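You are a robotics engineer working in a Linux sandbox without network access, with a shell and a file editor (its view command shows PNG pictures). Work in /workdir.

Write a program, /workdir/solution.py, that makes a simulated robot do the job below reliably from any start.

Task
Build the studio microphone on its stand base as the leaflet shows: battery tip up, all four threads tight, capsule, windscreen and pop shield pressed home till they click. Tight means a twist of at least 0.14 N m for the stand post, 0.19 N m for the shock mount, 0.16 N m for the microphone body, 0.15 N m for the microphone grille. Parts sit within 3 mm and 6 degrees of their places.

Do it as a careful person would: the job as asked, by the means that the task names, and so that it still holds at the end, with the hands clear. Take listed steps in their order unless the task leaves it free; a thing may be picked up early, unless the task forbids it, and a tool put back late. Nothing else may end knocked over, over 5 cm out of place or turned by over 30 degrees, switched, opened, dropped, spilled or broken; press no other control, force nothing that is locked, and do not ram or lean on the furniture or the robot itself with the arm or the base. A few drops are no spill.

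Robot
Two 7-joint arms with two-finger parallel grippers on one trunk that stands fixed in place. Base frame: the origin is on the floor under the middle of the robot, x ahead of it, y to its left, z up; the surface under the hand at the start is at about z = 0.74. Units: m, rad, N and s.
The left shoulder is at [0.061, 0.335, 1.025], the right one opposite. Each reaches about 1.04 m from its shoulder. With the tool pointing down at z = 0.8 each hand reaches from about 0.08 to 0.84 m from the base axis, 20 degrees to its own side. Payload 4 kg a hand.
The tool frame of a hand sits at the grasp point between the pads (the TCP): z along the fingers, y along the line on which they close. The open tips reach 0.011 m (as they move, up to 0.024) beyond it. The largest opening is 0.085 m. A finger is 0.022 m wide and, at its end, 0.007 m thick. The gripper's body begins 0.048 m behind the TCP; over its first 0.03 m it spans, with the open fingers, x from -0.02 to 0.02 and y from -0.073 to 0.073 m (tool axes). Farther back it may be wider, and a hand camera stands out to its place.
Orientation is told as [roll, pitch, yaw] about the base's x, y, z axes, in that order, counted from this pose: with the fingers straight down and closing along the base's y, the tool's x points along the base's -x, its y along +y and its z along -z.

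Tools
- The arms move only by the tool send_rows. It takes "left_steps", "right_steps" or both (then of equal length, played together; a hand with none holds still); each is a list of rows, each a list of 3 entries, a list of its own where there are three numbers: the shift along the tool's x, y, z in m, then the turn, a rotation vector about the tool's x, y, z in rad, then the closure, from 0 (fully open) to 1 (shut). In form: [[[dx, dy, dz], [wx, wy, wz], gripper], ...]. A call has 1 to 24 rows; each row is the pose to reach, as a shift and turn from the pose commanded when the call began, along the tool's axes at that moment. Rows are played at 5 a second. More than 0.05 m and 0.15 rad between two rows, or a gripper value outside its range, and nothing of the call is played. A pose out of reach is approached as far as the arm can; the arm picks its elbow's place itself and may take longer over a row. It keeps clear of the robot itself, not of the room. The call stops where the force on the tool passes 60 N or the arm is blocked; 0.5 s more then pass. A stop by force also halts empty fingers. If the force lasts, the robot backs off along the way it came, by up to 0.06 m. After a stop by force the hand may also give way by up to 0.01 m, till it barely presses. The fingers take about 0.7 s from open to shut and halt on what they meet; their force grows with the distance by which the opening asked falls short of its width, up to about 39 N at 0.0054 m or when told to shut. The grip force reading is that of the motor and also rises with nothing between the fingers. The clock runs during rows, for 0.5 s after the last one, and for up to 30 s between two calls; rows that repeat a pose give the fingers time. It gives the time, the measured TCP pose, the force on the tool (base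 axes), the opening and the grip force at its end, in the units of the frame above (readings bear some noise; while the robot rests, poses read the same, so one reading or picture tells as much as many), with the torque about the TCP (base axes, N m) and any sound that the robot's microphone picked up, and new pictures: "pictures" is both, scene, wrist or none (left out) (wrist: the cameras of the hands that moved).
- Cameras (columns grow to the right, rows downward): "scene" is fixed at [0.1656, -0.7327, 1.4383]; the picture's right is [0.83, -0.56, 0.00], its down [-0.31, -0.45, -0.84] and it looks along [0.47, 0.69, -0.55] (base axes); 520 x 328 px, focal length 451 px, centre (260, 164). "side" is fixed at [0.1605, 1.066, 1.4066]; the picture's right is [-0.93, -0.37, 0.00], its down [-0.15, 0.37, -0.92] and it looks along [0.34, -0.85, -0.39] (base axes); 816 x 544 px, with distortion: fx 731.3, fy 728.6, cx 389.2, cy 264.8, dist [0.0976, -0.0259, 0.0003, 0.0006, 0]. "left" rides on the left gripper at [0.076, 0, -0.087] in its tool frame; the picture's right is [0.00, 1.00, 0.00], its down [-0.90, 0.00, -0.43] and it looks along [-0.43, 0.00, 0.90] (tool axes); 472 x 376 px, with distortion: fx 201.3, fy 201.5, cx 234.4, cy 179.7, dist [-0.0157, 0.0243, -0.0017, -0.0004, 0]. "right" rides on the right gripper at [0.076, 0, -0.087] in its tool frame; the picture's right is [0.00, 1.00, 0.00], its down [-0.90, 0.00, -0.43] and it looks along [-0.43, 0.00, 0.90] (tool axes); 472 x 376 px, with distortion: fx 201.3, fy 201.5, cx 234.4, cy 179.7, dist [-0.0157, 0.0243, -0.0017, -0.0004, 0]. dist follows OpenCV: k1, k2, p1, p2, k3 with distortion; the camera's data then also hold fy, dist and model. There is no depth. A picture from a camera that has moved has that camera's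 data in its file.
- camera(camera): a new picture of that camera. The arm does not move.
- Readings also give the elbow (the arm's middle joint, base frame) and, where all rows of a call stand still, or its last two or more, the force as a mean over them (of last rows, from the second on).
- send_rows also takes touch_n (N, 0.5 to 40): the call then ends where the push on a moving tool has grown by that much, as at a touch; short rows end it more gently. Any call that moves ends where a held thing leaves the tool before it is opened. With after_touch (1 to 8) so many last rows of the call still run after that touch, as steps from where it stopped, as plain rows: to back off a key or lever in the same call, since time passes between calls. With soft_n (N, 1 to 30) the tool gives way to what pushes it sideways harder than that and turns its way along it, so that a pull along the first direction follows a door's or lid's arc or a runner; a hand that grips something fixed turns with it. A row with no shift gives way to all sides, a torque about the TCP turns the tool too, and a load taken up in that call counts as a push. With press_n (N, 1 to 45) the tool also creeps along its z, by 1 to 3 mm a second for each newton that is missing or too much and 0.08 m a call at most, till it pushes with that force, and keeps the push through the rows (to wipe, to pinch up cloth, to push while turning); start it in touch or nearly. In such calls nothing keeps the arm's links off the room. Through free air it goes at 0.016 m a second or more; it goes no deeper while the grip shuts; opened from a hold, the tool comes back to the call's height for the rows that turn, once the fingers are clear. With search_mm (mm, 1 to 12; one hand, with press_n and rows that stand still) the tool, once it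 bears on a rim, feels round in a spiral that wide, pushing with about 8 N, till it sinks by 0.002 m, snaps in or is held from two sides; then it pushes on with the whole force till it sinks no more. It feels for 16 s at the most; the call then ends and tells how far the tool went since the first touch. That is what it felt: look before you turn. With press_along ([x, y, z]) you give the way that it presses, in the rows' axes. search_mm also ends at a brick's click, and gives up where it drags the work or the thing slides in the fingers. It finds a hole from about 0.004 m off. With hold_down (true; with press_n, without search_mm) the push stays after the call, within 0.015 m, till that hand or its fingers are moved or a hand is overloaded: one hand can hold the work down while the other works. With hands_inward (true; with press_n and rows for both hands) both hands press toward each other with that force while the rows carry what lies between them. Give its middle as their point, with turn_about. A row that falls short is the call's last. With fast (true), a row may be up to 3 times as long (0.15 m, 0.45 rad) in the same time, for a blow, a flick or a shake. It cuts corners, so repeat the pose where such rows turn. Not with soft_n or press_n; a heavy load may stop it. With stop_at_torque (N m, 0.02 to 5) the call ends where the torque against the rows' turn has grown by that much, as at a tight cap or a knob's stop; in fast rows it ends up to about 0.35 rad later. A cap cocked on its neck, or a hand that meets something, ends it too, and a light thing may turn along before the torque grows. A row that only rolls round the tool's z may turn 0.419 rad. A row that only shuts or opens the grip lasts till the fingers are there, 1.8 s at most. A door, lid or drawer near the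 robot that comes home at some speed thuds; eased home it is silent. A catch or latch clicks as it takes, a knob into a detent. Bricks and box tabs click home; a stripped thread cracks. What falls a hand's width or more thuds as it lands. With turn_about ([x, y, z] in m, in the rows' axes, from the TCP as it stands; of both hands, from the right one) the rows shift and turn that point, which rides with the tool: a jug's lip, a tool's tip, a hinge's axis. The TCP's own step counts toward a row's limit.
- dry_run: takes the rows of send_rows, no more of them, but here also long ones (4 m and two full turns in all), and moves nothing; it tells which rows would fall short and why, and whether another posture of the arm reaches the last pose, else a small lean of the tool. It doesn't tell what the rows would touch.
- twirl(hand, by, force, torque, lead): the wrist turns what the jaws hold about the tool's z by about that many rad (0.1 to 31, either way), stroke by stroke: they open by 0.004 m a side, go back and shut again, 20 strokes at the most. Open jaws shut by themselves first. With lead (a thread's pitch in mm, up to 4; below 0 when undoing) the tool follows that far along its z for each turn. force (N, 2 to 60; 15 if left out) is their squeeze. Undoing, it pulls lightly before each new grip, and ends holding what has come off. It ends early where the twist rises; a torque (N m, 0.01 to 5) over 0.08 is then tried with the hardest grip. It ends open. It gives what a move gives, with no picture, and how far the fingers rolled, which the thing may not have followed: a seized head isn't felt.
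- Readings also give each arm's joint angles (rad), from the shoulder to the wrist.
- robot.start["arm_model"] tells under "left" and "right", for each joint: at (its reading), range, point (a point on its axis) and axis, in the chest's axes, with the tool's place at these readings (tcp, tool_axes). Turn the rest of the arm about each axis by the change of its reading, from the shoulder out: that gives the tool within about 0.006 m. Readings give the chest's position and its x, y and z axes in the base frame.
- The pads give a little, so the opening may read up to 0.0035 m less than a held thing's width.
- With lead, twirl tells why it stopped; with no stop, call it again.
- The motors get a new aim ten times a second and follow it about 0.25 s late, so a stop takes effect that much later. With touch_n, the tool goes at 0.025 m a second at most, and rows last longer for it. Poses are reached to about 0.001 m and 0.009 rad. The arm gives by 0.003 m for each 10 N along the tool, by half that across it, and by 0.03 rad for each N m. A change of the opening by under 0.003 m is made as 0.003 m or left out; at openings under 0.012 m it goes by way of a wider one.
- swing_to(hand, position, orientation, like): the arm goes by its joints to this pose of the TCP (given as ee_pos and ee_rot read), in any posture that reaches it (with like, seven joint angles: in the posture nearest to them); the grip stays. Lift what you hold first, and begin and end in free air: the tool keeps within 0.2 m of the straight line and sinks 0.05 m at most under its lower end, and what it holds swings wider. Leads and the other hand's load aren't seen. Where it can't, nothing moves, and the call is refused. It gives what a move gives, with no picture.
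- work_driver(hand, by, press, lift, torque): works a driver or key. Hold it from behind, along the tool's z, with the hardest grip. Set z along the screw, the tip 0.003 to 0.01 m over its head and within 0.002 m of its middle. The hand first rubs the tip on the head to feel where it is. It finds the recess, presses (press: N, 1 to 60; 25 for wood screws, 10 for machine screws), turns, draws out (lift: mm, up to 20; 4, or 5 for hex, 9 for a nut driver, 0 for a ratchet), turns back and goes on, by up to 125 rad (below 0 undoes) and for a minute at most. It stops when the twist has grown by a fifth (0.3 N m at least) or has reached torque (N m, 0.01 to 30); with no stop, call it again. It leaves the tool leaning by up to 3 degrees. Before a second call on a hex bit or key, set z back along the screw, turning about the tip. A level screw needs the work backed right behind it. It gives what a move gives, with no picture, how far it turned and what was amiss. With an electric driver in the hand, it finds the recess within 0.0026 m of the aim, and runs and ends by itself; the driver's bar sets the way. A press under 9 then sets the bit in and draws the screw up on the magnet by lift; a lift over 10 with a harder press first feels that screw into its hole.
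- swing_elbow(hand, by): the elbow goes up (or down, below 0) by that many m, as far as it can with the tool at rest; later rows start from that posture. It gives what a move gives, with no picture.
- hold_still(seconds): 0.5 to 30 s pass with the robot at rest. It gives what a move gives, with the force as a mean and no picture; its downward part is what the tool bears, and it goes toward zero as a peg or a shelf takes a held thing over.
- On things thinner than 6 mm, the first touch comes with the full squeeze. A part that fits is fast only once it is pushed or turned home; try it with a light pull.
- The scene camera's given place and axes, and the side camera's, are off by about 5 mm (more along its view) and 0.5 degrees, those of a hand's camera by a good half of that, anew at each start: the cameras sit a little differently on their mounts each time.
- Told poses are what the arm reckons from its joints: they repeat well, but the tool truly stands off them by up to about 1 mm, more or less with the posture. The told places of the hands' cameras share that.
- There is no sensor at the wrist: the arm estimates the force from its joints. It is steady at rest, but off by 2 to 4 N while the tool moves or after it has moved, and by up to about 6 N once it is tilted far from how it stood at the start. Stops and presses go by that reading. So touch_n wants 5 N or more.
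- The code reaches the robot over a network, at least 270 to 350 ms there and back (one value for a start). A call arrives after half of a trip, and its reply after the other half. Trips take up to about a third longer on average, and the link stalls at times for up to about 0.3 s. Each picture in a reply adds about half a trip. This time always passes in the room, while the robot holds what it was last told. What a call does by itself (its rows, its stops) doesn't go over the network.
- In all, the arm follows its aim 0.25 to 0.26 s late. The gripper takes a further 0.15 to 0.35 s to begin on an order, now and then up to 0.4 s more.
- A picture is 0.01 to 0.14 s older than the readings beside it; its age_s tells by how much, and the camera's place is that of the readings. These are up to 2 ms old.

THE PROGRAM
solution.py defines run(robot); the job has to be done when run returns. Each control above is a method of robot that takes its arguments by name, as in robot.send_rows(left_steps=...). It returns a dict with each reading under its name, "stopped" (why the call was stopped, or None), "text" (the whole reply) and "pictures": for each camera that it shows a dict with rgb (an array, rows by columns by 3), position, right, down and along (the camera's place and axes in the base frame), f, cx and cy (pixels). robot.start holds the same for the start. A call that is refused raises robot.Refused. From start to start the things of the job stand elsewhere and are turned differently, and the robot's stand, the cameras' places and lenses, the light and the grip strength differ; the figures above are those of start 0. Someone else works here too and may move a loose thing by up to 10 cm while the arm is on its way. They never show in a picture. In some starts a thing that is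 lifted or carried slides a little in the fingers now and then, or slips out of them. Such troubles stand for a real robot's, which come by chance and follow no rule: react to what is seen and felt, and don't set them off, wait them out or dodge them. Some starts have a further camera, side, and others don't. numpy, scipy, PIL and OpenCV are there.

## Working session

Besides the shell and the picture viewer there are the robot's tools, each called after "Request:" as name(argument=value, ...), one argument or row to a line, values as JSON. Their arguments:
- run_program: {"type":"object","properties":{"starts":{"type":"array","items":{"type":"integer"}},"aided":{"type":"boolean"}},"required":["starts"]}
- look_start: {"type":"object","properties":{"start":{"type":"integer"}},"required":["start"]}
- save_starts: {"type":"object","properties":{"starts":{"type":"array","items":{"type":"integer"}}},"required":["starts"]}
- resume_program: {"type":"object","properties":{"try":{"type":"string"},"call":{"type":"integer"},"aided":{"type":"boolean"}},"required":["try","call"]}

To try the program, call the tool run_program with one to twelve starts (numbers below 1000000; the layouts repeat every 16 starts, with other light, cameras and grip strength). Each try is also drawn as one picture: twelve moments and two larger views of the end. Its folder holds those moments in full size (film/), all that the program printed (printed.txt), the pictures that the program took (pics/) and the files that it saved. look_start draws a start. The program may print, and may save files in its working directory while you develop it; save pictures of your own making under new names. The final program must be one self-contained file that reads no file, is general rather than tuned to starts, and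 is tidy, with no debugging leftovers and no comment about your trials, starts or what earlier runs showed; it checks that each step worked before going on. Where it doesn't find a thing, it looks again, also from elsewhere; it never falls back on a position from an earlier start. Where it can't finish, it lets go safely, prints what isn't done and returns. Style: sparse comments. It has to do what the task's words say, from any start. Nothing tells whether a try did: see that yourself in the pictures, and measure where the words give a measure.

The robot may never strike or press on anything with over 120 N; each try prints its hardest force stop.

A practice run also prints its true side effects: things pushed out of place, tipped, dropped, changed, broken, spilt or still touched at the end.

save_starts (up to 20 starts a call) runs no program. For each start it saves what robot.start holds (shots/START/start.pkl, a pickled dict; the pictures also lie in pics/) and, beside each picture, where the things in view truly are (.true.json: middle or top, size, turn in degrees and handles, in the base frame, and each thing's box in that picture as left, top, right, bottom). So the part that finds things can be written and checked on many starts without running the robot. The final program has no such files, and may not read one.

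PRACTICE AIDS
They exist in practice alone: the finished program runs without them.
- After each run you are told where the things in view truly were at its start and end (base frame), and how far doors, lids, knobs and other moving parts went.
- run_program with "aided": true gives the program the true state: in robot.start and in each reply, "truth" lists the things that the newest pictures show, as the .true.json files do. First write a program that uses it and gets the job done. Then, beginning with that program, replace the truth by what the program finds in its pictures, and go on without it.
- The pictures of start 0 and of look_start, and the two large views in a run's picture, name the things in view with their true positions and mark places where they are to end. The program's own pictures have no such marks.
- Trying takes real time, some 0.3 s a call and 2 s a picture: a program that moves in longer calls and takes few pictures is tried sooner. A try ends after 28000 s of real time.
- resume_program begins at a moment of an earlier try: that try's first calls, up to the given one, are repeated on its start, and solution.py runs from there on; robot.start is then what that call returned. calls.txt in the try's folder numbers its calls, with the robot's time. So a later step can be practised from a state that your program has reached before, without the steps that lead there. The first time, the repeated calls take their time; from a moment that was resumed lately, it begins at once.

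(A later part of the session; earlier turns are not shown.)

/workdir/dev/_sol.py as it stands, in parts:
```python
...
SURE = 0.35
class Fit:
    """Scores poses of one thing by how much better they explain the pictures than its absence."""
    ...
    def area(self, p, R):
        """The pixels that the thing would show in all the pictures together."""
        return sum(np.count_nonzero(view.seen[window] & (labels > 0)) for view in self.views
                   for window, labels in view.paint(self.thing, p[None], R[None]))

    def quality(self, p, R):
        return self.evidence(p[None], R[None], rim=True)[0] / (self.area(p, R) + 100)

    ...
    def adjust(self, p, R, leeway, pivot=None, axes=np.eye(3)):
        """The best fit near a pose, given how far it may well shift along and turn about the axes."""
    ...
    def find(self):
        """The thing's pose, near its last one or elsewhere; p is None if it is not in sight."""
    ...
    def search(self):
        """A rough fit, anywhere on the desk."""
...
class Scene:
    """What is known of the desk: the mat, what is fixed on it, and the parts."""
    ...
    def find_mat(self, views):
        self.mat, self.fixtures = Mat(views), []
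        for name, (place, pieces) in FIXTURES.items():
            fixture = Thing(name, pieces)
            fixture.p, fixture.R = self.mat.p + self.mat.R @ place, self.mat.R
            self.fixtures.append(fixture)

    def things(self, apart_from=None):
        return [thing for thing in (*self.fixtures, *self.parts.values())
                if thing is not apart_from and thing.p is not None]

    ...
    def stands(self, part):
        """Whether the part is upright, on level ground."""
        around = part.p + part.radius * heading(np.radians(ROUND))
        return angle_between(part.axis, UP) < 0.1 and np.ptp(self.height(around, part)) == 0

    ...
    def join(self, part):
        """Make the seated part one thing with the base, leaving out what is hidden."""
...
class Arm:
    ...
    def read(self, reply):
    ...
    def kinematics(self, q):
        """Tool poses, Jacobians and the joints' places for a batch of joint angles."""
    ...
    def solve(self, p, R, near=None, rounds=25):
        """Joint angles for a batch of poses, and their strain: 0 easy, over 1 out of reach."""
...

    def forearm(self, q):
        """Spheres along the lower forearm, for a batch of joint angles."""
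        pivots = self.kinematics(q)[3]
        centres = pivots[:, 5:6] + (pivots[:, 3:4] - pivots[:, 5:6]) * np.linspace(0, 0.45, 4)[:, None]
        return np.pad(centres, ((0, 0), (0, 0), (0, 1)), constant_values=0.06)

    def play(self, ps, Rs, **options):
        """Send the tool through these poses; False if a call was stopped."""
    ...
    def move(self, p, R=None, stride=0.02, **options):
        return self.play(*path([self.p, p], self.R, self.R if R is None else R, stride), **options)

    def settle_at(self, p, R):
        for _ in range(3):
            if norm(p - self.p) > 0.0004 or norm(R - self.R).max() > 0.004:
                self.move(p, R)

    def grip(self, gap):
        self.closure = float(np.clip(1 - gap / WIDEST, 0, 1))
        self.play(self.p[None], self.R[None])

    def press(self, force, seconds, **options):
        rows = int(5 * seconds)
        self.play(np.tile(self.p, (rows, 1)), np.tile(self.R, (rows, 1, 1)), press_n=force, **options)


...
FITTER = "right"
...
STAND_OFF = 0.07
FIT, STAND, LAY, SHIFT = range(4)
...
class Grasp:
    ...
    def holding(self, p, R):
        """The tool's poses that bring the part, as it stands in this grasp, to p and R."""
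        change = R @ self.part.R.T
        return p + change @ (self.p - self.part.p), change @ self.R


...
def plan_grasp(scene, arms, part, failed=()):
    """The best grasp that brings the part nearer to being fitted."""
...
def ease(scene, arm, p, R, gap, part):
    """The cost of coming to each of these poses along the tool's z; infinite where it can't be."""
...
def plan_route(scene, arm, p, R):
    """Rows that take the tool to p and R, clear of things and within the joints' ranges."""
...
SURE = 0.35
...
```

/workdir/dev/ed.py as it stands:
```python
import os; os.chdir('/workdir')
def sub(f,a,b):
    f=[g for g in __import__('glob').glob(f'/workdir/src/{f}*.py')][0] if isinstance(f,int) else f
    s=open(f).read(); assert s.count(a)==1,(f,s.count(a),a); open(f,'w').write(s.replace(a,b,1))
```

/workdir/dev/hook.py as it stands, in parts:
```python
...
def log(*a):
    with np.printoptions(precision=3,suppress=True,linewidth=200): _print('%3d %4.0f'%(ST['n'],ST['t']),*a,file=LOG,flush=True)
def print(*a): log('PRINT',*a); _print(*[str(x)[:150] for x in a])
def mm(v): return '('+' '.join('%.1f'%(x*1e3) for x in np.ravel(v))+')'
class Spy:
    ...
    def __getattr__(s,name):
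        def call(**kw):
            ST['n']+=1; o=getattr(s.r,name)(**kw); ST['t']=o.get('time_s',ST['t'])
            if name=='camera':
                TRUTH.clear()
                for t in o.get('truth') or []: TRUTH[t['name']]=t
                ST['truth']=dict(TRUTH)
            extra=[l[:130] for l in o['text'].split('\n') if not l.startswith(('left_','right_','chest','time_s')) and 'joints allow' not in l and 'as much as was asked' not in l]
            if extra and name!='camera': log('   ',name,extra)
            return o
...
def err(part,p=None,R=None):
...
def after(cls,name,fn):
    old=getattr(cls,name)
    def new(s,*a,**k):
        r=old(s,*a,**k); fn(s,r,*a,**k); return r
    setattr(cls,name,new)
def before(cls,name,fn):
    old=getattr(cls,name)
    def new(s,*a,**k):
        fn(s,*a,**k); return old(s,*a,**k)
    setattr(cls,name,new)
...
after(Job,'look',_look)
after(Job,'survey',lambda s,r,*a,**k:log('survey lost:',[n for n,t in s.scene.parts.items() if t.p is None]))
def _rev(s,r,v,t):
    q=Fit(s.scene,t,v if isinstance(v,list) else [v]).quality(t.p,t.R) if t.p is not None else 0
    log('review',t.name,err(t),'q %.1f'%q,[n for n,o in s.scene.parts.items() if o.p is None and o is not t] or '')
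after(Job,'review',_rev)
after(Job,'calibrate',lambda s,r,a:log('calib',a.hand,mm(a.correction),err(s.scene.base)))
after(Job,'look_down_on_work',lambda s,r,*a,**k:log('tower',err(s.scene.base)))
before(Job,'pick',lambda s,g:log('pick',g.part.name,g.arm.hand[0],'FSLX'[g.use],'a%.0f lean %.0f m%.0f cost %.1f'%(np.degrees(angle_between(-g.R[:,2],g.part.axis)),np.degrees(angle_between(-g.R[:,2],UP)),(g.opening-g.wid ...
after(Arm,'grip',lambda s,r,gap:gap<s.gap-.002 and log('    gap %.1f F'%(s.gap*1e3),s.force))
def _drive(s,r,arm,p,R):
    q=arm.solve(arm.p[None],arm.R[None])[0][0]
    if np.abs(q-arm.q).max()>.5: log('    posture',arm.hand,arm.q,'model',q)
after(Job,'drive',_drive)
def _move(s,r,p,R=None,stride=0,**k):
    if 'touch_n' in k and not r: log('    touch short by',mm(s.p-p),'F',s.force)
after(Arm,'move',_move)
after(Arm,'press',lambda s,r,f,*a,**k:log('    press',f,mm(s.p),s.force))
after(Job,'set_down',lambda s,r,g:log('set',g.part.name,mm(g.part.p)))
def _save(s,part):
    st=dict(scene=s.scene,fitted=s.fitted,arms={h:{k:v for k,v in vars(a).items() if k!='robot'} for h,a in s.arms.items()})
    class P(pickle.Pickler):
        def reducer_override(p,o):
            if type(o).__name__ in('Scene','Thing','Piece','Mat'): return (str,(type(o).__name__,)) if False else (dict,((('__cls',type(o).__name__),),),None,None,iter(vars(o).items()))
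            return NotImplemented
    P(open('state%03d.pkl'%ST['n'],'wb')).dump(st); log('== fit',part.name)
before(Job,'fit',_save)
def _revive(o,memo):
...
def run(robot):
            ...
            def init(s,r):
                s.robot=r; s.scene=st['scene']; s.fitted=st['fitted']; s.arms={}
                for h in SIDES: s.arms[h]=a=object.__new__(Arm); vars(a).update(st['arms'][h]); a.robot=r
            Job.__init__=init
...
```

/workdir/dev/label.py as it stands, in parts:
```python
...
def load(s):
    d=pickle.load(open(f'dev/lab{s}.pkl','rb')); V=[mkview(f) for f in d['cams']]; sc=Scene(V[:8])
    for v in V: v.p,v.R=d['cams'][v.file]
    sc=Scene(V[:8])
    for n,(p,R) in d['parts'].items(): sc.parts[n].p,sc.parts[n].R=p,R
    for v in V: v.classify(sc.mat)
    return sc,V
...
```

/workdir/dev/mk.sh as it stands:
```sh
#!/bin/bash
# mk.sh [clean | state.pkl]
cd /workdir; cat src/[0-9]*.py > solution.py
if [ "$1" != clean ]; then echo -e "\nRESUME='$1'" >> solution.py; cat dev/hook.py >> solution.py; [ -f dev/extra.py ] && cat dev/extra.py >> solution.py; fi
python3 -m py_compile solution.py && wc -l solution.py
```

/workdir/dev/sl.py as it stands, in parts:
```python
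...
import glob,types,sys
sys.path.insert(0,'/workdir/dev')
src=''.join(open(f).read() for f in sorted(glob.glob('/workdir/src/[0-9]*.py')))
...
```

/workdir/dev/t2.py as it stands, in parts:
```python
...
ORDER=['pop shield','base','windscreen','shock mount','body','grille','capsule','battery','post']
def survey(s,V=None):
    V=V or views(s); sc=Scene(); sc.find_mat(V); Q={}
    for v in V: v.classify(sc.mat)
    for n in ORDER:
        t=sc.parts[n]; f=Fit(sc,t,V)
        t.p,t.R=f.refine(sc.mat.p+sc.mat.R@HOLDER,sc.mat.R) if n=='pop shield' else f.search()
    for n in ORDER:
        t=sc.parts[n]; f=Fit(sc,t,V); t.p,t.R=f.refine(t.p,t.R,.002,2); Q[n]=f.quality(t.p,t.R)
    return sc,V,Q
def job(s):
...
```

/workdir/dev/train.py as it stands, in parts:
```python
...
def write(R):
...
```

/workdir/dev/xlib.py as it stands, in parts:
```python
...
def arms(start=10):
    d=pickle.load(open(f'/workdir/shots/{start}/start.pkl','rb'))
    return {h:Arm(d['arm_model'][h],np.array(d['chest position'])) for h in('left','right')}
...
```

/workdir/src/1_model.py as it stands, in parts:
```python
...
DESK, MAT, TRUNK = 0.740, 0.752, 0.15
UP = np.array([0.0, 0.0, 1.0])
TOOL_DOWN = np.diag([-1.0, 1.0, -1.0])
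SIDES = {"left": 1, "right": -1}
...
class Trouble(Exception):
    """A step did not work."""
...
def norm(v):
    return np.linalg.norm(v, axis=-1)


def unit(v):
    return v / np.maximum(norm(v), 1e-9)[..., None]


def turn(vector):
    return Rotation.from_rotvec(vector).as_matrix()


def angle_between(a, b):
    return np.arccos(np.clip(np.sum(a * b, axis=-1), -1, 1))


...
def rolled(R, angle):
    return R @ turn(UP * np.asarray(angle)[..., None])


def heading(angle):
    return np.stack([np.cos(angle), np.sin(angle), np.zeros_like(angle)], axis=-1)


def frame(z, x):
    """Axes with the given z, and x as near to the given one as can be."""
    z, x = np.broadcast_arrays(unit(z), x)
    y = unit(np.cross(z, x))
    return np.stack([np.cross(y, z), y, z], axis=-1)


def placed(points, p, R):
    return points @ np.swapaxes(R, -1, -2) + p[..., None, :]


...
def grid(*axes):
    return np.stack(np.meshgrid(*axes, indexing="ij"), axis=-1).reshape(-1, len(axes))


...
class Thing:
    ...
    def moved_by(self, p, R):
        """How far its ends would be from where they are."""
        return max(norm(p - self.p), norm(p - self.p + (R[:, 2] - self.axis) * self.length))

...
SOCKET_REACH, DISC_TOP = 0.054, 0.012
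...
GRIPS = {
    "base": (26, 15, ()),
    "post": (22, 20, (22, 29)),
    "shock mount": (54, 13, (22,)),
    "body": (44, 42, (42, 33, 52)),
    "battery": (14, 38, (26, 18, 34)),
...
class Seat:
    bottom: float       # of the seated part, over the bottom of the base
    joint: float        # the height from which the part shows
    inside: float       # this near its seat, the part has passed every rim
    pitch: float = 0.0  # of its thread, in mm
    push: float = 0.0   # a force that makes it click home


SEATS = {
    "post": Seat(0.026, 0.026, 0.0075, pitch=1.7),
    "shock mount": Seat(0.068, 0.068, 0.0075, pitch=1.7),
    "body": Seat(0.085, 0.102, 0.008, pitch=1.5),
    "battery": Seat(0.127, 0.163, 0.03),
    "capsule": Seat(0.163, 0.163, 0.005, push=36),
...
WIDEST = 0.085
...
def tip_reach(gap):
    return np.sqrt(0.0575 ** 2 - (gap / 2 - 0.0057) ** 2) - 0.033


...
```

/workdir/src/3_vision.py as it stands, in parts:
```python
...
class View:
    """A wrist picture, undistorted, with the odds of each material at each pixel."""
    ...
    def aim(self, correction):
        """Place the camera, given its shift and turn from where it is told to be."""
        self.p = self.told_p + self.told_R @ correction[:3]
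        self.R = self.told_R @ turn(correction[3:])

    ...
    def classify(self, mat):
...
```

```bash
cd /workdir; export OMP_NUM_THREADS=1 OPENBLAS_NUM_THREADS=1; cat > /tmp/e.py <<'E'
import sys; sys.path.insert(0,'/workdir/dev')
from ed import sub
sub(3,'EDGE_BLUR = 0.7','EDGE_BLUR = 1.0')
# arm
sub(5,'''        self.heard += " ".join(line for line in reply["text"].splitlines() if line.startswith("heard"))
''','''        self.heard += " ".join(line for line in reply["text"].splitlines() if line.startswith("heard"))
        if self.load:
            self.load.follow()
''')
sub(5,'''    def move(self, p, R=None, stride=0.02, **options):
        return self.play(*path([self.p, p], self.R, self.R if R is None else R, stride), **options)
''','''    def move(self, p, R=None, stride=0.02, **options):
        """Go straight to a pose, also if the load shifts; False if something else stops the tool."""
        R = self.R if R is None else R
        while not self.play(*path([self.p, p], self.R, R, stride), **options):
            if LOAD_SHIFTED not in self.stopped:
                return False
        return True

    def raise_elbow(self):
        """The arm lets its elbow sink over time; the plans count on it being up."""
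        q = self.solve(self.p[None], self.R[None])[0][0]
        wanted, now = self.kinematics(np.array([q, self.q]))[3][:, 3, 2]
        if wanted - now > 0.015:
            self.read(self.robot.swing_elbow(hand=self.hand, by=float(wanted - now)))
''')
sub(5,'''def path(corners''','''LOAD_SHIFTED = "left the tool"


def path(corners''')
# plan
sub(6,'''@dataclass
class Grasp:
    arm: Arm
    part: Thing
    p: np.ndarray
    R: np.ndarray
    width: float
    opening: float
    use: int

''','''class Grasp:
    """A pose of a tool on a part; offset and attitude are the part's pose in the tool's axes."""

    def __init__(self, arm, part, p, R, width, opening, use):
        self.arm, self.part, self.width, self.opening, self.use = arm, part, width, opening, use
        self.fix(p, R)

    def fix(self, p, R):
        self.p, self.R = p, R
        self.offset, self.attitude = (self.part.p - p) @ R, R.T @ self.part.R

    def follow(self):
        """Move the part along with the hand, unless the fingers have lost it."""
        arm, part = self.arm, self.part
        if arm.gap < max(self.width - 0.009, self.width / 2):
            arm.load = part.p = None
            raise Trouble(f"the {part.name} slipped out of the fingers")
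        part.p, part.R = arm.p + arm.R @ self.offset, arm.R @ self.attitude

''')
sub(6,'''        """The tool's poses that bring the part, as it stands in this grasp, to p and R."""
        change = R @ self.part.R.T
        return p + change @ (self.p - self.part.p), change @ self.R
''','''        """The tool's poses that bring the part to p and R."""
        axes = R @ self.attitude.T
        return p - axes @ self.offset, axes
''')
sub(6,'width, top, levels = GRIPS[part.name]','width, top, levels = part.grip')
sub(6,"frame(-grasp.R[:, 2] @ part.R * [1, 1, 0], UP).T","frame(-grasp.attitude[2] * [1, 1, 0], UP).T")
sub(6,"skin = (placed(held.skin[::3], held.p, held.R) - arm.load.p) @ arm.load.R","skin = placed(held.skin[::3], arm.load.offset, arm.load.attitude)")
sub(6,'''def plan_place(''','''def plan_side_view(scene, grasp):
    """A pose of the tool that shows the part from another side than the way in to the grasp."""
    aside = heading(np.radians([90, 135, 180, 225, 270])) @ grasp.R.T
    p = grasp.before + np.concatenate([0.11 * aside + UP * rise for rise in (0.01, 0.06, 0.12)])
    R = np.tile(grasp.R, (len(p), 1, 1))
    cost = ease(scene, grasp.arm, p, R, WIDEST, None) + 8 * p[:, 2] + norm(p - grasp.arm.p)
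    return p[cost.argmin()] if np.isfinite(cost.min()) else grasp.before + 0.04 * UP, grasp.R


def plan_place(''')
E
python3 /tmp/e.py
cat > src/7_job.py <<'E'


# ---------------------------------------------------------------- the job

# Two rounds of looks for each hand: x, y toward its own side, pitch, and yaw toward its own side.
SURVEYS = (((0.45, 0.26, 0, 15), (0.47, 0.02, 0, 0), (0.62, 0.08, -12, 0), (0.62, 0.30, -12, 20)),
           ((0.62, 0.45, -5, 40), (0.48, 0.42, 22, 20), (0.48, 0.12, 22, 0), (0.68, 0.14, 5, -25)))
SURVEY_HEIGHT = 1.02
SEARCH_ORDER = ("pop shield", "base", "windscreen", "shock mount", "body", "grille", "capsule",
                "battery", "post")
FLAT = [0.006, 0.006, 0, 0, 0, 0.1]
TIGHT = 0.32
PROBES = sorted(grid(*[np.arange(-2, 3) * 0.0018] * 2, [0]), key=norm)[:21]


class Job:
    def __init__(self, robot):
        self.robot, self.scene = robot, Scene()
        self.arms = {hand: Arm(robot, hand) for hand in SIDES}

    # ------------------------------------------------------------ moving

    def travel(self, arm, p, R):
        for other in self.arms.values():
            if other is not arm:
                self.park(other)
        self.drive(arm, p, R)

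    def drive(self, arm, p, R):
        for _ in range(4):
            if not arm.play(*plan_route(self.scene, arm, p, R)) and LOAD_SHIFTED not in arm.stopped:
                raise Trouble(f"the {arm.hand} arm was stopped on its way: {arm.stopped}")
            arm.raise_elbow()
            if norm(p - arm.p) < 0.012 and norm(R - arm.R).max() < 0.05:
                return
        raise Trouble(f"the {arm.hand} arm did not get there")

    def park(self, arm):
        p = np.array([0.46, 0.6 * arm.side, 1.1])
        if norm(p - arm.p) > 0.03:
            self.drive(arm, p, turn(UP * 1.3 * arm.side) @ TOOL_DOWN)

    # ------------------------------------------------------------ seeing

    def look(self, arm):
        view = View(self.robot.camera(camera=arm.hand)["pictures"][arm.hand], arm.correction, arm.gap)
        if self.scene.mat:
            view.classify(self.scene.mat)
        return view

    def look_around(self, poses):
        views = []
        for arm in self.arms.values():
            for x, y, pitch, yaw in poses:
                R = Rotation.from_euler("yz", [pitch, yaw * arm.side], degrees=True).as_matrix()
                self.travel(arm, np.array([x, y * arm.side, SURVEY_HEIGHT]), R @ TOOL_DOWN)
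                views.append(self.look(arm))
        return views

    def survey(self):
        """Look over the desk for the parts whose places are not known."""
        scene, views = self.scene, []
        for poses in SURVEYS:
            lost = [scene.parts[name] for name in SEARCH_ORDER
                    if name in scene.parts and scene.parts[name].p is None]
            if not lost:
                return
            views += self.look_around(poses)
            if not scene.mat:
                scene.find_mat(views)
                for view in views:
                    view.classify(scene.mat)
            for part in lost:
                part.p, part.R = Fit(scene, part, views).find()

    def review(self, views, target):
        """Bring the target and its neighbours up to date; those that have gone are lost."""
        scene, around = self.scene, target.middle
        target.p, target.R = Fit(scene, target, views).find()
        for part in scene.things(target):
            if part.grip and part.round and norm(part.middle - around) < 0.2:
                fit = Fit(scene, part, views)
                if fit.area(part.p, part.R) > 300:
                    pose = fit.adjust(part.p, part.R, FLAT, part.middle)
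                    part.p, part.R = pose if fit.quality(*pose) > SURE else fit.find()

    def calibrate(self, arm):
        """Find how the camera sits on its mount from how the base seems to move between views."""
        base, views = self.scene.base, []
        for roll, height, x, y in ((-2.1, 0.2, 0, 0), (-2.1, 0.1, 0, 0.06), (0, 0.1, -0.06, 0),
                                   (0, 0.2, 0, 0), (2.1, 0.2, 0, 0), (2.1, 0.1, 0, -0.06)):
            R = arm.upright(base.p, roll)
            self.travel(arm, base.p + R @ [x, y, -height], R)
            views.append(self.look(arm))
        prior = np.eye(6, 8) / np.array([0.003, 0.003, 0.004, 0.006, 0.006, 0.006])[:, None]
        for _ in range(3):
            rows, misses = [prior], [-prior[:, :6] @ arm.correction]
            for view in views:
                fit = Fit(self.scene, base, [view])
                p, base.R = fit.adjust(base.p, base.R, [0.006, 0.006, 0.006, 0, 0, 0.1])
                if fit.quality(p, base.R) < 2 * SURE or norm(p - base.p) > 0.025:
                    raise Trouble("the base is not where it was")
                ray = p + DISC_TOP * UP - view.p
                weight = (np.eye(3) - 0.8 * np.outer(unit(ray), unit(ray))) / 0.0002
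                rows.append(weight @ np.c_[-view.R, -np.cross(view.R.T, ray).T, np.eye(3, 2)])
                misses.append(weight @ (p - base.p))
            change = np.linalg.lstsq(np.concatenate(rows), np.concatenate(misses), rcond=None)[0]
            arm.correction = arm.correction + change[:6]
            base.p = base.p + [*change[6:], 0]
            for view in views:
                view.aim(arm.correction)

    def locate_base(self, arm):
        """Place the base by two views from opposite sides, whose errors cancel."""
        base, views = self.scene.base, []
        rolls = [arm.upright(base.p, roll) for roll in (-np.pi / 2, np.pi / 2)]
        for R in sorted(rolls, key=lambda R: norm(R - arm.R).sum()):
            self.travel(arm, base.p + UP * (base.length + 0.06), R)
            views.append(self.look(arm))
        fit = Fit(self.scene, base, views)
        pose = fit.adjust(base.p, base.R, FLAT)
        if fit.quality(*pose) < 2 * SURE or base.moved_by(*pose) > 0.008:
            base.p, base.R = fit.find()
            raise Trouble("the base is not where it was")
        base.p, base.R = pose

    def check_hold(self, grasp):
        """Before a part goes in: see how it sits in the fingers, and that the base has stayed."""
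        arm, part, base = grasp.arm, grasp.part, self.scene.base
        views = [self.look(arm)]
        fit = Fit(self.scene, part, views)
        pose = fit.adjust(part.p, part.R, [0.003, 0.001, 0.003, 0.01, 0.04, 0], arm.p, arm.R)
        self.held = fit.quality(*pose), (pose[0] - part.p) @ arm.R, Rotation.from_matrix(pose[1] @ part.R.T).as_rotvec() @ arm.R
        fit = Fit(self.scene, base, views)
        pose = fit.adjust(base.p, base.R, FLAT)
        self.stood = fit.quality(*pose), pose[0] - base.p
        if fit.quality(*pose) < SURE or base.moved_by(*pose) > 0.005:
            raise Trouble("the base is not where it was")

    # ------------------------------------------------------------ handling

    def approach(self, part, failed):
        """Bring a hand before the part, with a grasp planned on looks from nearby and from there."""
        views = []
        for _ in range(10):
            self.survey()
            if part.p is None:
                raise Trouble(f"the {part.name} was not found")
            grasp = plan_grasp(self.scene, self.arms, part, failed)
            arm, seen_at = grasp.arm, (part.p, part.R)
            there = norm(grasp.before - arm.p) < 0.03 and norm(grasp.R - arm.R).max() < 0.4
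            self.travel(arm, *((grasp.before, grasp.R) if views else plan_side_view(self.scene, grasp)))
            if there and len(views) == 2:
                return grasp
            views = views[-1:] + [self.look(arm)]
            self.review(views, part)
            if part.p is None:
                views = []
            elif norm(part.p - seen_at[0]) > 0.02 + part.moved_by(part.p, seen_at[1]):
                views = views[-1:]
        raise Trouble(f"the {part.name} could not be made out")

    def close_on(self, grasp):
        arm = grasp.arm
        arm.grip(grasp.width - 0.005 if grasp.part.name == "windscreen" else 0)
        if not -min(0.008, grasp.width / 2) < arm.gap - grasp.width < 0.003:
            raise Trouble(f"the fingers did not close on the {grasp.part.name}")

    def pick(self, grasp):
        arm, part = grasp.arm, grasp.part
        arm.grip(grasp.opening)
        arm.settle_at(grasp.before, grasp.R)
        arm.move(grasp.p, grasp.R, 0.005, touch_n=10)
        if norm(grasp.p - arm.p) > 0.004:
            raise Trouble(f"the hand met something near the {part.name}")
        self.close_on(grasp)
        if grasp.use == FIT and part.round:
            arm.grip(grasp.width + 0.008)
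            arm.move(grasp.p, rolled(grasp.R, np.pi / 2))
            self.close_on(grasp)
            part.p, part.R = np.r_[arm.p[:2], part.p[2]], np.eye(3)
        grasp.fix(arm.p, arm.R)
        arm.load = grasp
        if not arm.move(arm.p + 0.03 * UP, stride=0.01):
            raise Trouble(f"the {part.name} did not come up")

    def let_go(self, arm, opening):
        """Open the fingers and draw them back."""
        arm.load = None
        arm.grip(min(opening, WIDEST))
        arm.move(arm.p - STAND_OFF * arm.R[:, 2])
        arm.grip(WIDEST)

    def set_down(self, grasp):
        arm, part = grasp.arm, grasp.part
        place = plan_place(self.scene, self.arms, grasp)
        if place is None:
            raise Trouble(f"there is no room for the {part.name}")
        p, R = grasp.holding(*place)
        self.travel(arm, p + 0.025 * UP, R)
        arm.move(p - 0.012 * UP, R, 0.003, touch_n=14 if part is self.scene.base else 5)
        part.p, part.R = place
        self.let_go(arm, grasp.width + 0.02)

    def empty_hands(self):
        """After a step that went wrong: set down what is held, and draw the hands back."""
        for arm in self.arms.values():
            try:
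                if arm.load:
                    self.set_down(arm.load)
            except Trouble as trouble:
                print(trouble)
            if arm.load:
                arm.move(arm.p - (arm.p[2] - DESK) * UP, stride=0.005, touch_n=6)
            if arm.closure > 0:
                self.let_go(arm, arm.gap + 0.012)

    def fetch(self, part):
        """Take the part in the grasp that fits it, standing it up first if need be; the base is
        only set down in its working place."""
        failed = []
        for _ in range(10):
            grasp = self.approach(part, failed)
            try:
                self.pick(grasp)
                if grasp.use == FIT:
                    return grasp
                self.set_down(grasp)
                failed.clear()
                if part is self.scene.base:
                    return grasp
            except Trouble as trouble:
                print(trouble)
                failed.append(grasp)
                self.empty_hands()
        raise Trouble(f"the {part.name} could not be taken")

    # ------------------------------------------------------------ fitting

    def insert(self, grasp):
        """Lower the part into its place, trying nearby if it lands on a rim."""
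        arm, part, seat = grasp.arm, grasp.part, SEATS[grasp.part.name]
        p, R = grasp.holding(*self.scene.seat(part))
        over = (self.scene.base.length if part.round else seat.joint) - seat.bottom
        if part.round:
            Rs = rolled(grasp.R, np.linspace(-np.pi, np.pi, 13))
            strain = arm.solve(np.tile(p, (13, 1)), Rs)[1]
            R = frame(-UP, Rs[np.argmin(strain + 0.1 * norm(Rs - grasp.R).max(axis=1))][:, 0])
        self.travel(arm, p + UP * (over + 0.02), R)
        self.check_hold(grasp)
        height = over + 0.003
        for offset in PROBES:
            arm.settle_at(p + offset + UP * (height + 0.004), R)
            arm.move(p + offset - 0.004 * UP, R, 0.002, touch_n=5)
            height = arm.p[2] - p[2]
            if height < seat.inside:
                return
            arm.move(arm.p + 0.006 * UP, R)
        raise Trouble(f"the {part.name} did not go in")

    def screw(self, arm, part):
        """Turn the part till it is tight; False if it never gets so."""
        for _ in range(3):
            arm.read(self.robot.twirl(hand=arm.hand, by=4 * np.pi, force=15, torque=TIGHT,
                                      lead=SEATS[part.name].pitch))
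            if arm.stopped:
                break
        return "twist" in arm.stopped

    def push_home(self, arm, part):
        """Feel for the part's top with the fingertips, and press on it if it has yet to click.
        Returns how far the top then is above its place."""
        seat = SEATS[part.name]
        p, R = self.scene.seat(part)
        top = p + UP * (part.length + tip_reach(seat.feeler))
        R = frame(-UP, arm.R[:, 0]) if part.round else rolled(arm.upright(top, 0), 0)
        arm.grip(seat.feeler)
        arm.move(np.r_[top[:2], arm.p[2]], R)
        for share in (0, 0.7, 1):
            if share and seat.push and "snap" not in arm.heard:
                arm.press(share * seat.push, 2)
                arm.move(arm.p + 0.01 * UP, R)
            elif share:
                break
            arm.move(top - 0.007 * UP, R, 0.004, touch_n=6)
        excess = arm.p[2] - top[2]
        arm.move(top + 0.04 * UP, R)
        arm.grip(WIDEST)
        return excess

    def fit(self, part):
        scene, seat = self.scene, SEATS[part.name]
        grasp = self.fetch(part)
        arm = grasp.arm
        arm.heard = ""
        self.insert(grasp)
        arm.load = None
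        part.p, part.R = scene.seat(part)
        if not part.round:
            arm.press(0.8 * seat.push, 2)
        home = self.screw(arm, part) if seat.pitch else True
        self.let_go(arm, grasp.width + 0.008)
        excess = self.push_home(arm, part)
        self.felt = excess
        if seat.push:
            home = "snap" in arm.heard
        if excess < -0.005:
            part.p = None
            raise Trouble(f"the {part.name} did not stay on")
        if not home or excess > 0.0025:
            raise Trouble(f"the {part.name} is not home")
        scene.join(part)

    def advance(self):
        """Do the next step."""
        scene, base = self.scene, self.scene.base
        if base not in scene.fitted or base.p is None or not scene.stands(base):
            self.fetch(base)
            scene.fitted += [base] * (base not in scene.fitted)
        for arm in self.arms.values():
            if not arm.correction.any():
                self.calibrate(arm)
        part = scene.parts[self.remaining()[0]]
        self.survey()
        self.locate_base(self.arms[FITTER] if part.round else plan_grasp(scene, self.arms, part).arm)
        self.fit(part)

    def remaining(self):
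        done = [part.name for part in self.scene.fitted]
        return [name for name in SEATS if name not in done]


def run(robot):
    job, setbacks = Job(robot), 0
    while job.remaining() and setbacks < 3:
        try:
            job.advance()
        except (Trouble, robot.Refused) as trouble:
            print(trouble)
            setbacks += 1
            job.empty_hands()
    for arm in job.arms.values():
        job.park(arm)
    if job.remaining():
        print("Not fitted:", ", ".join(job.remaining()))
E
cat > /tmp/e.py <<'E'
import sys; sys.path.insert(0,'/workdir/dev')
from ed import sub
sub(5,'''    def forearm(self''','''    def upright(self, p, roll):
        """The tool's axes when it points down at p, rolled from the middle of the wrist's range."""
        return rolled(frame(-UP, p - self.pivots[1]), roll)

    def forearm(self''')
sub(1,'''    push: float = 0.0   # a force that makes it click home
''','''    push: float = 0.0   # a force that makes it click home
    feeler: float = 0.0  # the opening at which the fingertips land on its top
''')
sub(1,'"shock mount": Seat(0.068, 0.068, 0.0075, pitch=1.7)','"shock mount": Seat(0.068, 0.068, 0.0075, pitch=1.7, feeler=0.044)')
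sub(7,'''        R = frame(-UP, arm.R[:, 0]) if part.round else rolled(arm.upright(top, 0), 0)
''','''        R = frame(-UP, arm.R[:, 0] if part.round else R[:, 0] * np.sign(R[:, 0] @ arm.upright(top, 0)[:, 0]))
''')
h=open('/workdir/dev/hook.py').read()
a=h.index('def _rev('); b=h.index('def _save(')
h=h[:a]+'''def _rev(s,r,v,t):
    q=Fit(s.scene,t,v).quality(t.p,t.R) if t.p is not None else 0
    log('review',len(v),t.name,err(t),'q %.1f'%q,[n for n,o in s.scene.parts.items() if o.p is None and o is not t] or '')
after(Job,'review',_rev)
after(Job,'calibrate',lambda s,r,a:log('calib',a.hand,mm(a.correction),err(s.scene.base)))
after(Job,'locate_base',lambda s,r,*a,**k:log('tower',err(s.scene.base)))
after(Job,'check_hold',lambda s,r,g:log('hold q %.1f'%s.held[0],mm(s.held[1]),np.degrees(s.held[2]).round(1),'| model',err(g.part).split('err')[-1],'| base q %.1f'%s.stood[0],mm(s.stood[1])))
after(Job,'push_home',lambda s,r,*a:log('felt',mm(r)))
before(Job,'pick',lambda s,g:log('pick',g.part.name,g.arm.hand[0],'FSLX'[g.use],'a%.0f lean %.0f m%.0f cost %.1f'%(np.degrees(angle_between(-g.R[:,2],g.part.axis)),np.degrees(angle_between(-g.R[:,2],UP)),(g.opening-g.width)*500,getattr(g,'total',0))))
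after(Job,'close_on',lambda s,r,g:(abs(g.arm.gap-g.width)>.0012 or norm(g.arm.force)>6) and log('    gap %.1f F'%(g.arm.gap*1e3),g.arm.force))
def _drive(s,r,arm,p,R):
    q=arm.solve(arm.p[None],arm.R[None])[0][0]
    if abs(q[6]-arm.q[6])>.5: log('    posture',arm.hand,arm.q,'model',q)
after(Job,'drive',_drive)
def _move(s,r,p,R=None,stride=0,**k):
    if 'touch_n' in k and not r: log('    touch at %+.1f F'%((s.p-p)[2]*1e3),s.force)
after(Arm,'move',_move)
after(Arm,'press',lambda s,r,f,*a,**k:log('    press',f,mm(s.p),s.force))
after(Job,'set_down',lambda s,r,g:log('set',g.part.name,mm(g.part.p)))
'''+h[b:]
h=h.replace("fitted=s.fitted,","").replace(" s.fitted=st['fitted'];","").replace("def _save(s,part):","def _save(s):").replace("log('== fit',part.name)","log('== step',s.remaining()[0])").replace("before(Job,'fit',_save)","before(Job,'advance',_save)")
h=h.replace("after(Job,'survey',lambda s,r,*a,**k:log('survey lost:',[n for n,t in s.scene.parts.items() if t.p is None]))","before(Job,'look_around',lambda s,*a,**k:log('survey for:',[n for n,t in s.scene.parts.items() if t.p is None]))")
h=h.replace("for h in SIDES: s.arms[h]=a=object.__new__(Arm); vars(a).update(st['arms'][h]); a.robot=r","for h in SIDES: s.arms[h]=a=object.__new__(Arm); vars(a).update(st['arms'][h]); a.robot=r")
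h=h.replace("if extra and name!='camera': log('   ',name,extra)","if name=='twirl': log('    twirl %.1f'%o['fingers rolled'],o['stopped'],o.get('right_ft_torque'),[l for l in extra if l.startswith('heard')])\n            elif extra and name not in('camera','swing_elbow'): log('   ',name,extra)")
open('/workdir/dev/hook.py','w').write(h)
t=open('/workdir/dev/t2.py').read()
a=t.index('    for n in ORDER:'); b=t.index('    return sc,V,Q')
t=t[:a]+'''    for n in ORDER:
        t=sc.parts[n]; f=Fit(sc,t,V); t.p,t.R=f.find()
        if t.p is None: t.p,t.R=f.search()
        Q[n]=f.quality(t.p,t.R)
'''+t[b:]
open('/workdir/dev/t2.py','w').write(t)
E
python3 /tmp/e.py; dev/mk.sh; python3 dev/t2.py
```

```text
1498 solution.py
          pop shield|         base|   windscreen|  shock mount|         body|       grille|      capsule|      battery|         post
 0  6s    3   -1 2.7|   1   -2 3.2|   2    0 3.2|   1    0 2.7|   1   -1 2.6|   3   -1 2.6|   3   -0 2.1|   0    0 2.4|   1    0 2.0
 1  7s    3   -0 1.2|   5*  -1 3.1|   3    0 3.2|   6*   6 2.5|   4   -1 2.3|   4    1 2.2|   4   -0 1.7|   3    0 1.3|   3    0 1.6
 2  6s    2   -1 2.3|   3    0 3.0|   6*  -2 3.4|   2    0 2.2|   2   -1 2.0|   3    1 2.5|   3   -0 2.2|   2    0 1.9|   3   -0 1.4
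 3  6s    1   -0 2.5|   2    1 3.1|   2    0 3.1|   2    4 2.4|   1   -1 1.8|   3   -1 2.6|   1    0 1.8|   2    0 2.3|   6*  -0 2.0
 4  6s    3   -1 1.9|   4    2 3.3|   2    0 2.8|   3    6 2.9|   3   -1 2.3|   1    1 2.4|   6* -13 2.3|   2    0 2.3|   3    0 1.6
 5  6s    1   -2 2.4|   2    0 3.3|   4    0 3.2|   3    0 2.5|   4   -1 2.0|   1    0 2.0|   0   -0 1.7|   2    0 1.9|   3   -0 1.3
 6  6s    1   -1 1.6|   3    0 3.2|   2    0 3.0|   3    0 2.7|   4   -9 2.8|   4    1 2.5|   3    0 2.0|   1    0 2.4|   4    0 2.3
 7  6s    4   -0 2.5|   6*  -3 3.3|   8*   0 3.2|   1    1 2.0|   6*  -1 2.7|   8*  -1 2.5|   5*   0 1.5|   6*   0 2.1|   7*   0 2.4
 8  6s    3   -1 2.8|   4    0 3.3|   5*   0 3.2|   3    0 2.6|   4   -1 2.8|   3    1 2.8|   5    0 2.0|   4    0 1.8|   4    0 2.5
 9  5s    4   -1 2.6|   3    0 3.4|   1    0 3.3|   3    1 2.5|   7*  -1 2.5|   3   -1 2.6|   3   -0 2.5|   3    0 2.4|   3    3 1.9
10  6s    4   -1 2.4|   1    0 3.4|   1    0 3.3|   3    0 2.6|   1   -1 2.3|   2    2 2.4|   3   -0 2.2|   1    0 1.6|   2    4 2.2
11  6s    3   -2 2.4|   1    0 3.0|   1    0 2.7|   3    0 2.0|   1   -1 1.9|   1    1 2.4|   4    0 1.8|   4    0 1.2|   3    0 0.7
12  6s    3   -1 2.9|   3    0 3.2|   4    0 3.3|   3    0 2.6|   2   -1 2.6|   3    1 2.7|   3    0 2.4|   3    0 2.6|   3    2 2.0
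13  6s    1   -1 2.6|   4   -3 3.1|   3    0 3.4|   1    0 2.4|   2   -4 2.8|   0    0 2.5|   1   -0 2.4|   2    0 1.6|   0    0 2.0
14  6s    4   -1 2.7|   3    0 3.0|   4    0 2.9|   3    0 2.2|   2   -1 3.0|   5    1 2.5|   7* -13 2.2|   5    7 1.8|   3    0 1.9
15  7s    4   -1 2.6|   6*   0 3.2|   5*  -1 3.4|   5    0 2.5|   5   -1 2.2|   4    0 1.9|   6* -11 2.2|   6*   2 1.5|   5*  -6 1.1
```

```bash
cd /workdir; export OMP_NUM_THREADS=1 OPENBLAS_NUM_THREADS=1; cat > /tmp/e.py <<'E'
import sys; sys.path.insert(0,'/workdir/dev')
from ed import sub
sub(7,'''        """Bring the target and its neighbours up to date; those that have gone are lost."""
        scene, around = self.scene, target.middle
        target.p, target.R = Fit(scene, target, views).find()
''','''        """Bring the target and its neighbours up to date; those that have gone are lost. Views
        that the newest one does not bear out are dropped."""
        scene, around = self.scene, target.middle
        pose, newest = Fit(scene, target, views).find(), Fit(scene, target, views[-1:])
        if len(views) > 1 and (pose[0] is None or newest.quality(*pose) < 2 * SURE):
            del views[:-1]
            pose = newest.find()
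        target.p, target.R = pose
''')
sub(7,'''            arm, seen_at = grasp.arm, (part.p, part.R)
''','''            arm = grasp.arm
''')
sub(7,'''            if part.p is None:
                views = []
            elif norm(part.p - seen_at[0]) > 0.02 + part.moved_by(part.p, seen_at[1]):
                views = views[-1:]
''','''            if part.p is None:
                views = []
''')
E
python3 /tmp/e.py; dev/mk.sh
```

```text
1501 solution.py
```

Request:
run_program(
  starts=[1,2,3],
  aided=true,
)

```text
start 1: the program ran to its end; ended at 1719 s after 546 calls; force stops 0; side effects: none; picture: runs/022_start1/film.png
truly, at the start (base frame, m): stand base middle [0.439, -0.067, 0.766], turned 90.0 degrees; microphone battery middle [0.634, -0.224, 0.777], turned -107.0 degrees; stand post middle [0.487, -0.21, 0.763], turned -105.0 degrees; shock mount middle [0.656, 0.231, 0.769], turned -46.0 degrees; microphone body middle [0.644, 0.14, 0.774], turned 38.0 degrees; microphone capsule middle [0.59, -0.054, 0.765], turned -100.0 degrees; microphone grille middle [0.611, -0.134, 0.774], turned 131.0 degrees; foam windscreen middle [0.532, -0.301, 0.779], turned -5.0 degrees; pop shield middle [0.576, 0.184, 0.861], turned -91.0 degrees; tuner box middle [0.383, -0.478, 0.749], turned -3.0 degrees; album middle [0.498, -0.505, 0.748], turned -95.0 degrees; plectrum tin middle [0.278, -0.48, 0.748], turned -84.0 degrees
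truly, at the end (base frame, m): stand base middle [0.326, -0.042, 0.758], turned 29.0 degrees; microphone battery middle [0.326, -0.042, 0.892], turned -109.0 degrees; stand post middle [0.326, -0.042, 0.792], turned 109.0 degrees; shock mount middle [0.326, -0.042, 0.825], turned -50.0 degrees; microphone body middle [0.326, -0.042, 0.864], turned -97.0 degrees; microphone capsule middle [0.326, -0.042, 0.92], turned 127.0 degrees; microphone grille middle [0.326, -0.042, 0.923], turned 117.0 degrees; foam windscreen middle [0.326, -0.042, 0.934], turned -15.0 degrees; pop shield middle [0.352, -0.088, 0.865], turned 28.0 degrees; patch bay middle [0.536, 0.695, 0.766], turned -90.0 degrees; mailer left back ear middle [0.46, -0.65, 0.741], turned to 0.0 degrees (shut 90.0, open 0.0); album middle [0.498, -0.505, 0.748], turned -95.0 degrees; mailer left wall top middle [0.363, -0.61, 0.741], turned to 0.0 degrees (shut 90.0, open 0.0); mailer left inner wall middle [0.363, -0.576, 0.741], turned to 0.0 degrees (shut 90.0, open 0.0); mailer left outer wall middle [0.363, -0.645, 0.741], turned to 0.0 degrees (shut 90.0, open 0.0); mailer left lid wing middle [0.559, -0.664, 0.741], turned to 0.0 degrees (shut 90.0, open 0.0)
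truly, parts that move: mailer left back ear turns from 90 (shut) to 0 (open) degrees: 0 at the start, 0 to 0 on the way, 0 at the end; mailer left wall top turns from 90 (shut) to 0 (open) degrees: 0 at the start, 0 to 0 on the way, 0 at the end; mailer left inner wall turns from 90 (shut) to 0 (open) degrees: 0 at the start, 0 to 0 on the way, 0 at the end; mailer left outer wall turns from 90 (shut) to 0 (open) degrees: 0 at the start, 0 to 0 on the way, 0 at the end; mailer left lid wing turns from 90 (shut) to 0 (open) degrees: 0 at the start, 0 to 0 on the way, 0 at the end

start 2: the program ran to its end; ended at 1943 s after 706 calls; force stops 0; side effects: none; picture: runs/022_start2/film.png
truly, at the start (base frame, m): stand base middle [0.635, -0.015, 0.77], turned -90.0 degrees; microphone battery middle [0.761, -0.122, 0.777], turned -109.0 degrees; stand post middle [0.736, 0.133, 0.763], turned -93.0 degrees; shock mount middle [0.571, 0.149, 0.769], turned -117.0 degrees; microphone body middle [0.756, 0.207, 0.774], turned -149.0 degrees; microphone capsule middle [0.74, -0.258, 0.765], turned -145.0 degrees; microphone grille middle [0.677, -0.126, 0.774], turned -56.0 degrees; foam windscreen middle [0.556, -0.292, 0.776], turned -7.0 degrees; pop shield middle [0.673, 0.213, 0.861], turned -90.0 degrees; blue plug middle [0.604, 0.397, 0.747], turned -90.0 degrees; blue plug middle [0.604, 0.437, 0.747], turned -90.0 degrees; yellow plug middle [0.589, 0.481, 0.747], turned -90.0 degrees; yellow plug middle [0.589, 0.521, 0.747], turned -90.0 degrees; blue patch lead middle [0.724, 0.417, 0.743]
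truly, at the end (base frame, m): stand base middle [0.422, -0.031, 0.758], turned 33.0 degrees; microphone battery middle [0.761, -0.122, 0.777], turned -109.0 degrees; stand post middle [0.422, -0.031, 0.792], turned 120.0 degrees; shock mount middle [0.422, -0.031, 0.825], turned -127.0 degrees; microphone body middle [0.422, -0.031, 0.868], turned 170.0 degrees; microphone capsule middle [0.74, -0.258, 0.765], turned -145.0 degrees; microphone grille middle [0.676, -0.126, 0.774], turned 127.0 degrees; foam windscreen middle [0.556, -0.292, 0.776], turned -7.0 degrees; pop shield middle [0.671, 0.213, 0.861], turned -90.0 degrees; mailer left wall top middle [0.463, -0.61, 0.741], turned to 0.0 degrees (shut 90.0, open 0.0); mailer left inner wall middle [0.463, -0.576, 0.741], turned to 0.0 degrees (shut 90.0, open 0.0); mailer left outer wall middle [0.463, -0.645, 0.741], turned to 0.0 degrees (shut 90.0, open 0.0); tuner box middle [0.483, -0.478, 0.749], turned -3.0 degrees; mailer left front ear middle [0.366, -0.65, 0.741], turned to -0.0 degrees (shut 90.0, open 0.0); mailer left back ear middle [0.56, -0.65, 0.741], turned to 0.0 degrees (shut 90.0, open 0.0); plectrum tin middle [0.378, -0.48, 0.748], turned -84.0 degrees
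truly, parts that move: mailer left wall top turns from 90 (shut) to 0 (open) degrees: 0 at the start, 0 to 0 on the way, 0 at the end; mailer left inner wall turns from 90 (shut) to 0 (open) degrees: 0 at the start, 0 to 0 on the way, 0 at the end; mailer left outer wall turns from 90 (shut) to 0 (open) degrees: 0 at the start, 0 to 0 on the way, 0 at the end; mailer left front ear turns from 90 (shut) to 0 (open) degrees: -0 at the start, -0 to -0 on the way, -0 at the end; mailer left back ear turns from 90 (shut) to 0 (open) degrees: 0 at the start, 0 to 0 on the way, 0 at the end; mailer front wall turns from 90 (shut) to 0 (open) degrees: 0 at the start, 0 to 0 on the way, 0 at the end; mailer left lid wing turns from 90 (shut) to 0 (open) degrees: 0 at the start, 0 to 0 on the way, 0 at the end; mailer back wall turns from 90 (shut) to 0 (open) degrees: -0 at the start, -0 to -0 on the way, -0 at the end
the body did not go in
there is no room for the body
the fingers did not close on the body
the fingers did not close on the body
the fingers did not close on the body
the fingers did not close on the body
the fingers did not close on the body
the body could not be made out
the fingers did not close on the body
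the fingers did not close on the body
the fingers did not close on the body
the fingers did not close on the body
the body could not be made out
Not fitted: body, battery, capsule, grille, windscreen, pop shield

start 3: the program ran to its end; ended at 136 s after 65 calls; force stops 0; side effects: none; picture: runs/022_start3/film.png
truly, at the start (base frame, m): stand base middle [0.524, -0.137, 0.77], turned 110.0 degrees; microphone battery middle [0.652, -0.279, 0.777], turned -73.0 degrees; stand post middle [0.664, -0.06, 0.763], turned -143.0 degrees; shock mount middle [0.469, 0.096, 0.769], turned 177.0 degrees; microphone body middle [0.668, 0.032, 0.774], turned 67.0 degrees; microphone capsule middle [0.534, -0.382, 0.765], turned -171.0 degrees; microphone grille middle [0.332, -0.364, 0.762], turned -21.0 degrees; foam windscreen middle [0.621, -0.371, 0.779], turned -112.0 degrees; pop shield middle [0.593, 0.082, 0.861], turned -91.0 degrees; blue plug middle [0.504, 0.297, 0.747], turned -90.0 degrees; blue plug middle [0.504, 0.337, 0.747], turned -90.0 degrees
truly, at the end (base frame, m): stand base middle [0.524, -0.137, 0.77], turned 110.0 degrees; microphone battery middle [0.652, -0.279, 0.777], turned -73.0 degrees; stand post middle [0.664, -0.06, 0.763], turned -143.0 degrees; shock mount middle [0.469, 0.096, 0.769], turned 177.0 degrees; microphone body middle [0.668, 0.032, 0.774], turned 67.0 degrees; microphone capsule middle [0.534, -0.382, 0.765], turned -171.0 degrees; microphone grille middle [0.332, -0.364, 0.762], turned -21.0 degrees; foam windscreen middle [0.621, -0.371, 0.779], turned -112.0 degrees; pop shield middle [0.593, 0.082, 0.861], turned -91.0 degrees; patch bay middle [0.536, 0.595, 0.766], turned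 -90.0 degrees; album middle [0.498, -0.605, 0.748], turned -95.0 degrees; tuner box middle [0.383, -0.578, 0.749], turned -3.0 degrees; mailer left inner wall middle [0.363, -0.676, 0.741], turned to 0.0 degrees (shut 90.0, open 0.0); mailer left wall top middle [0.363, -0.71, 0.741], turned to 0.0 degrees (shut 90.0, open 0.0); mailer left back ear middle [0.46, -0.75, 0.741], turned to 0.0 degrees (shut 90.0, open 0.0); plectrum tin middle [0.278, -0.58, 0.748], turned -84.0 degrees
truly, parts that move: mailer left inner wall turns from 90 (shut) to 0 (open) degrees: 0 at the start, 0 to 0 on the way, 0 at the end; mailer left wall top turns from 90 (shut) to 0 (open) degrees: 0 at the start, 0 to 0 on the way, 0 at the end; mailer left back ear turns from 90 (shut) to 0 (open) degrees: 0 at the start, 0 to 0 on the way, 0 at the end; mailer left outer wall turns from 90 (shut) to 0 (open) degrees: 0 at the start, 0 to 0 on the way, 0 at the end
the right arm did not get there
the right arm did not get there
the right arm did not get there
Not fitted: post, shock mount, body, battery, capsule, grille, windscreen, pop shield
```

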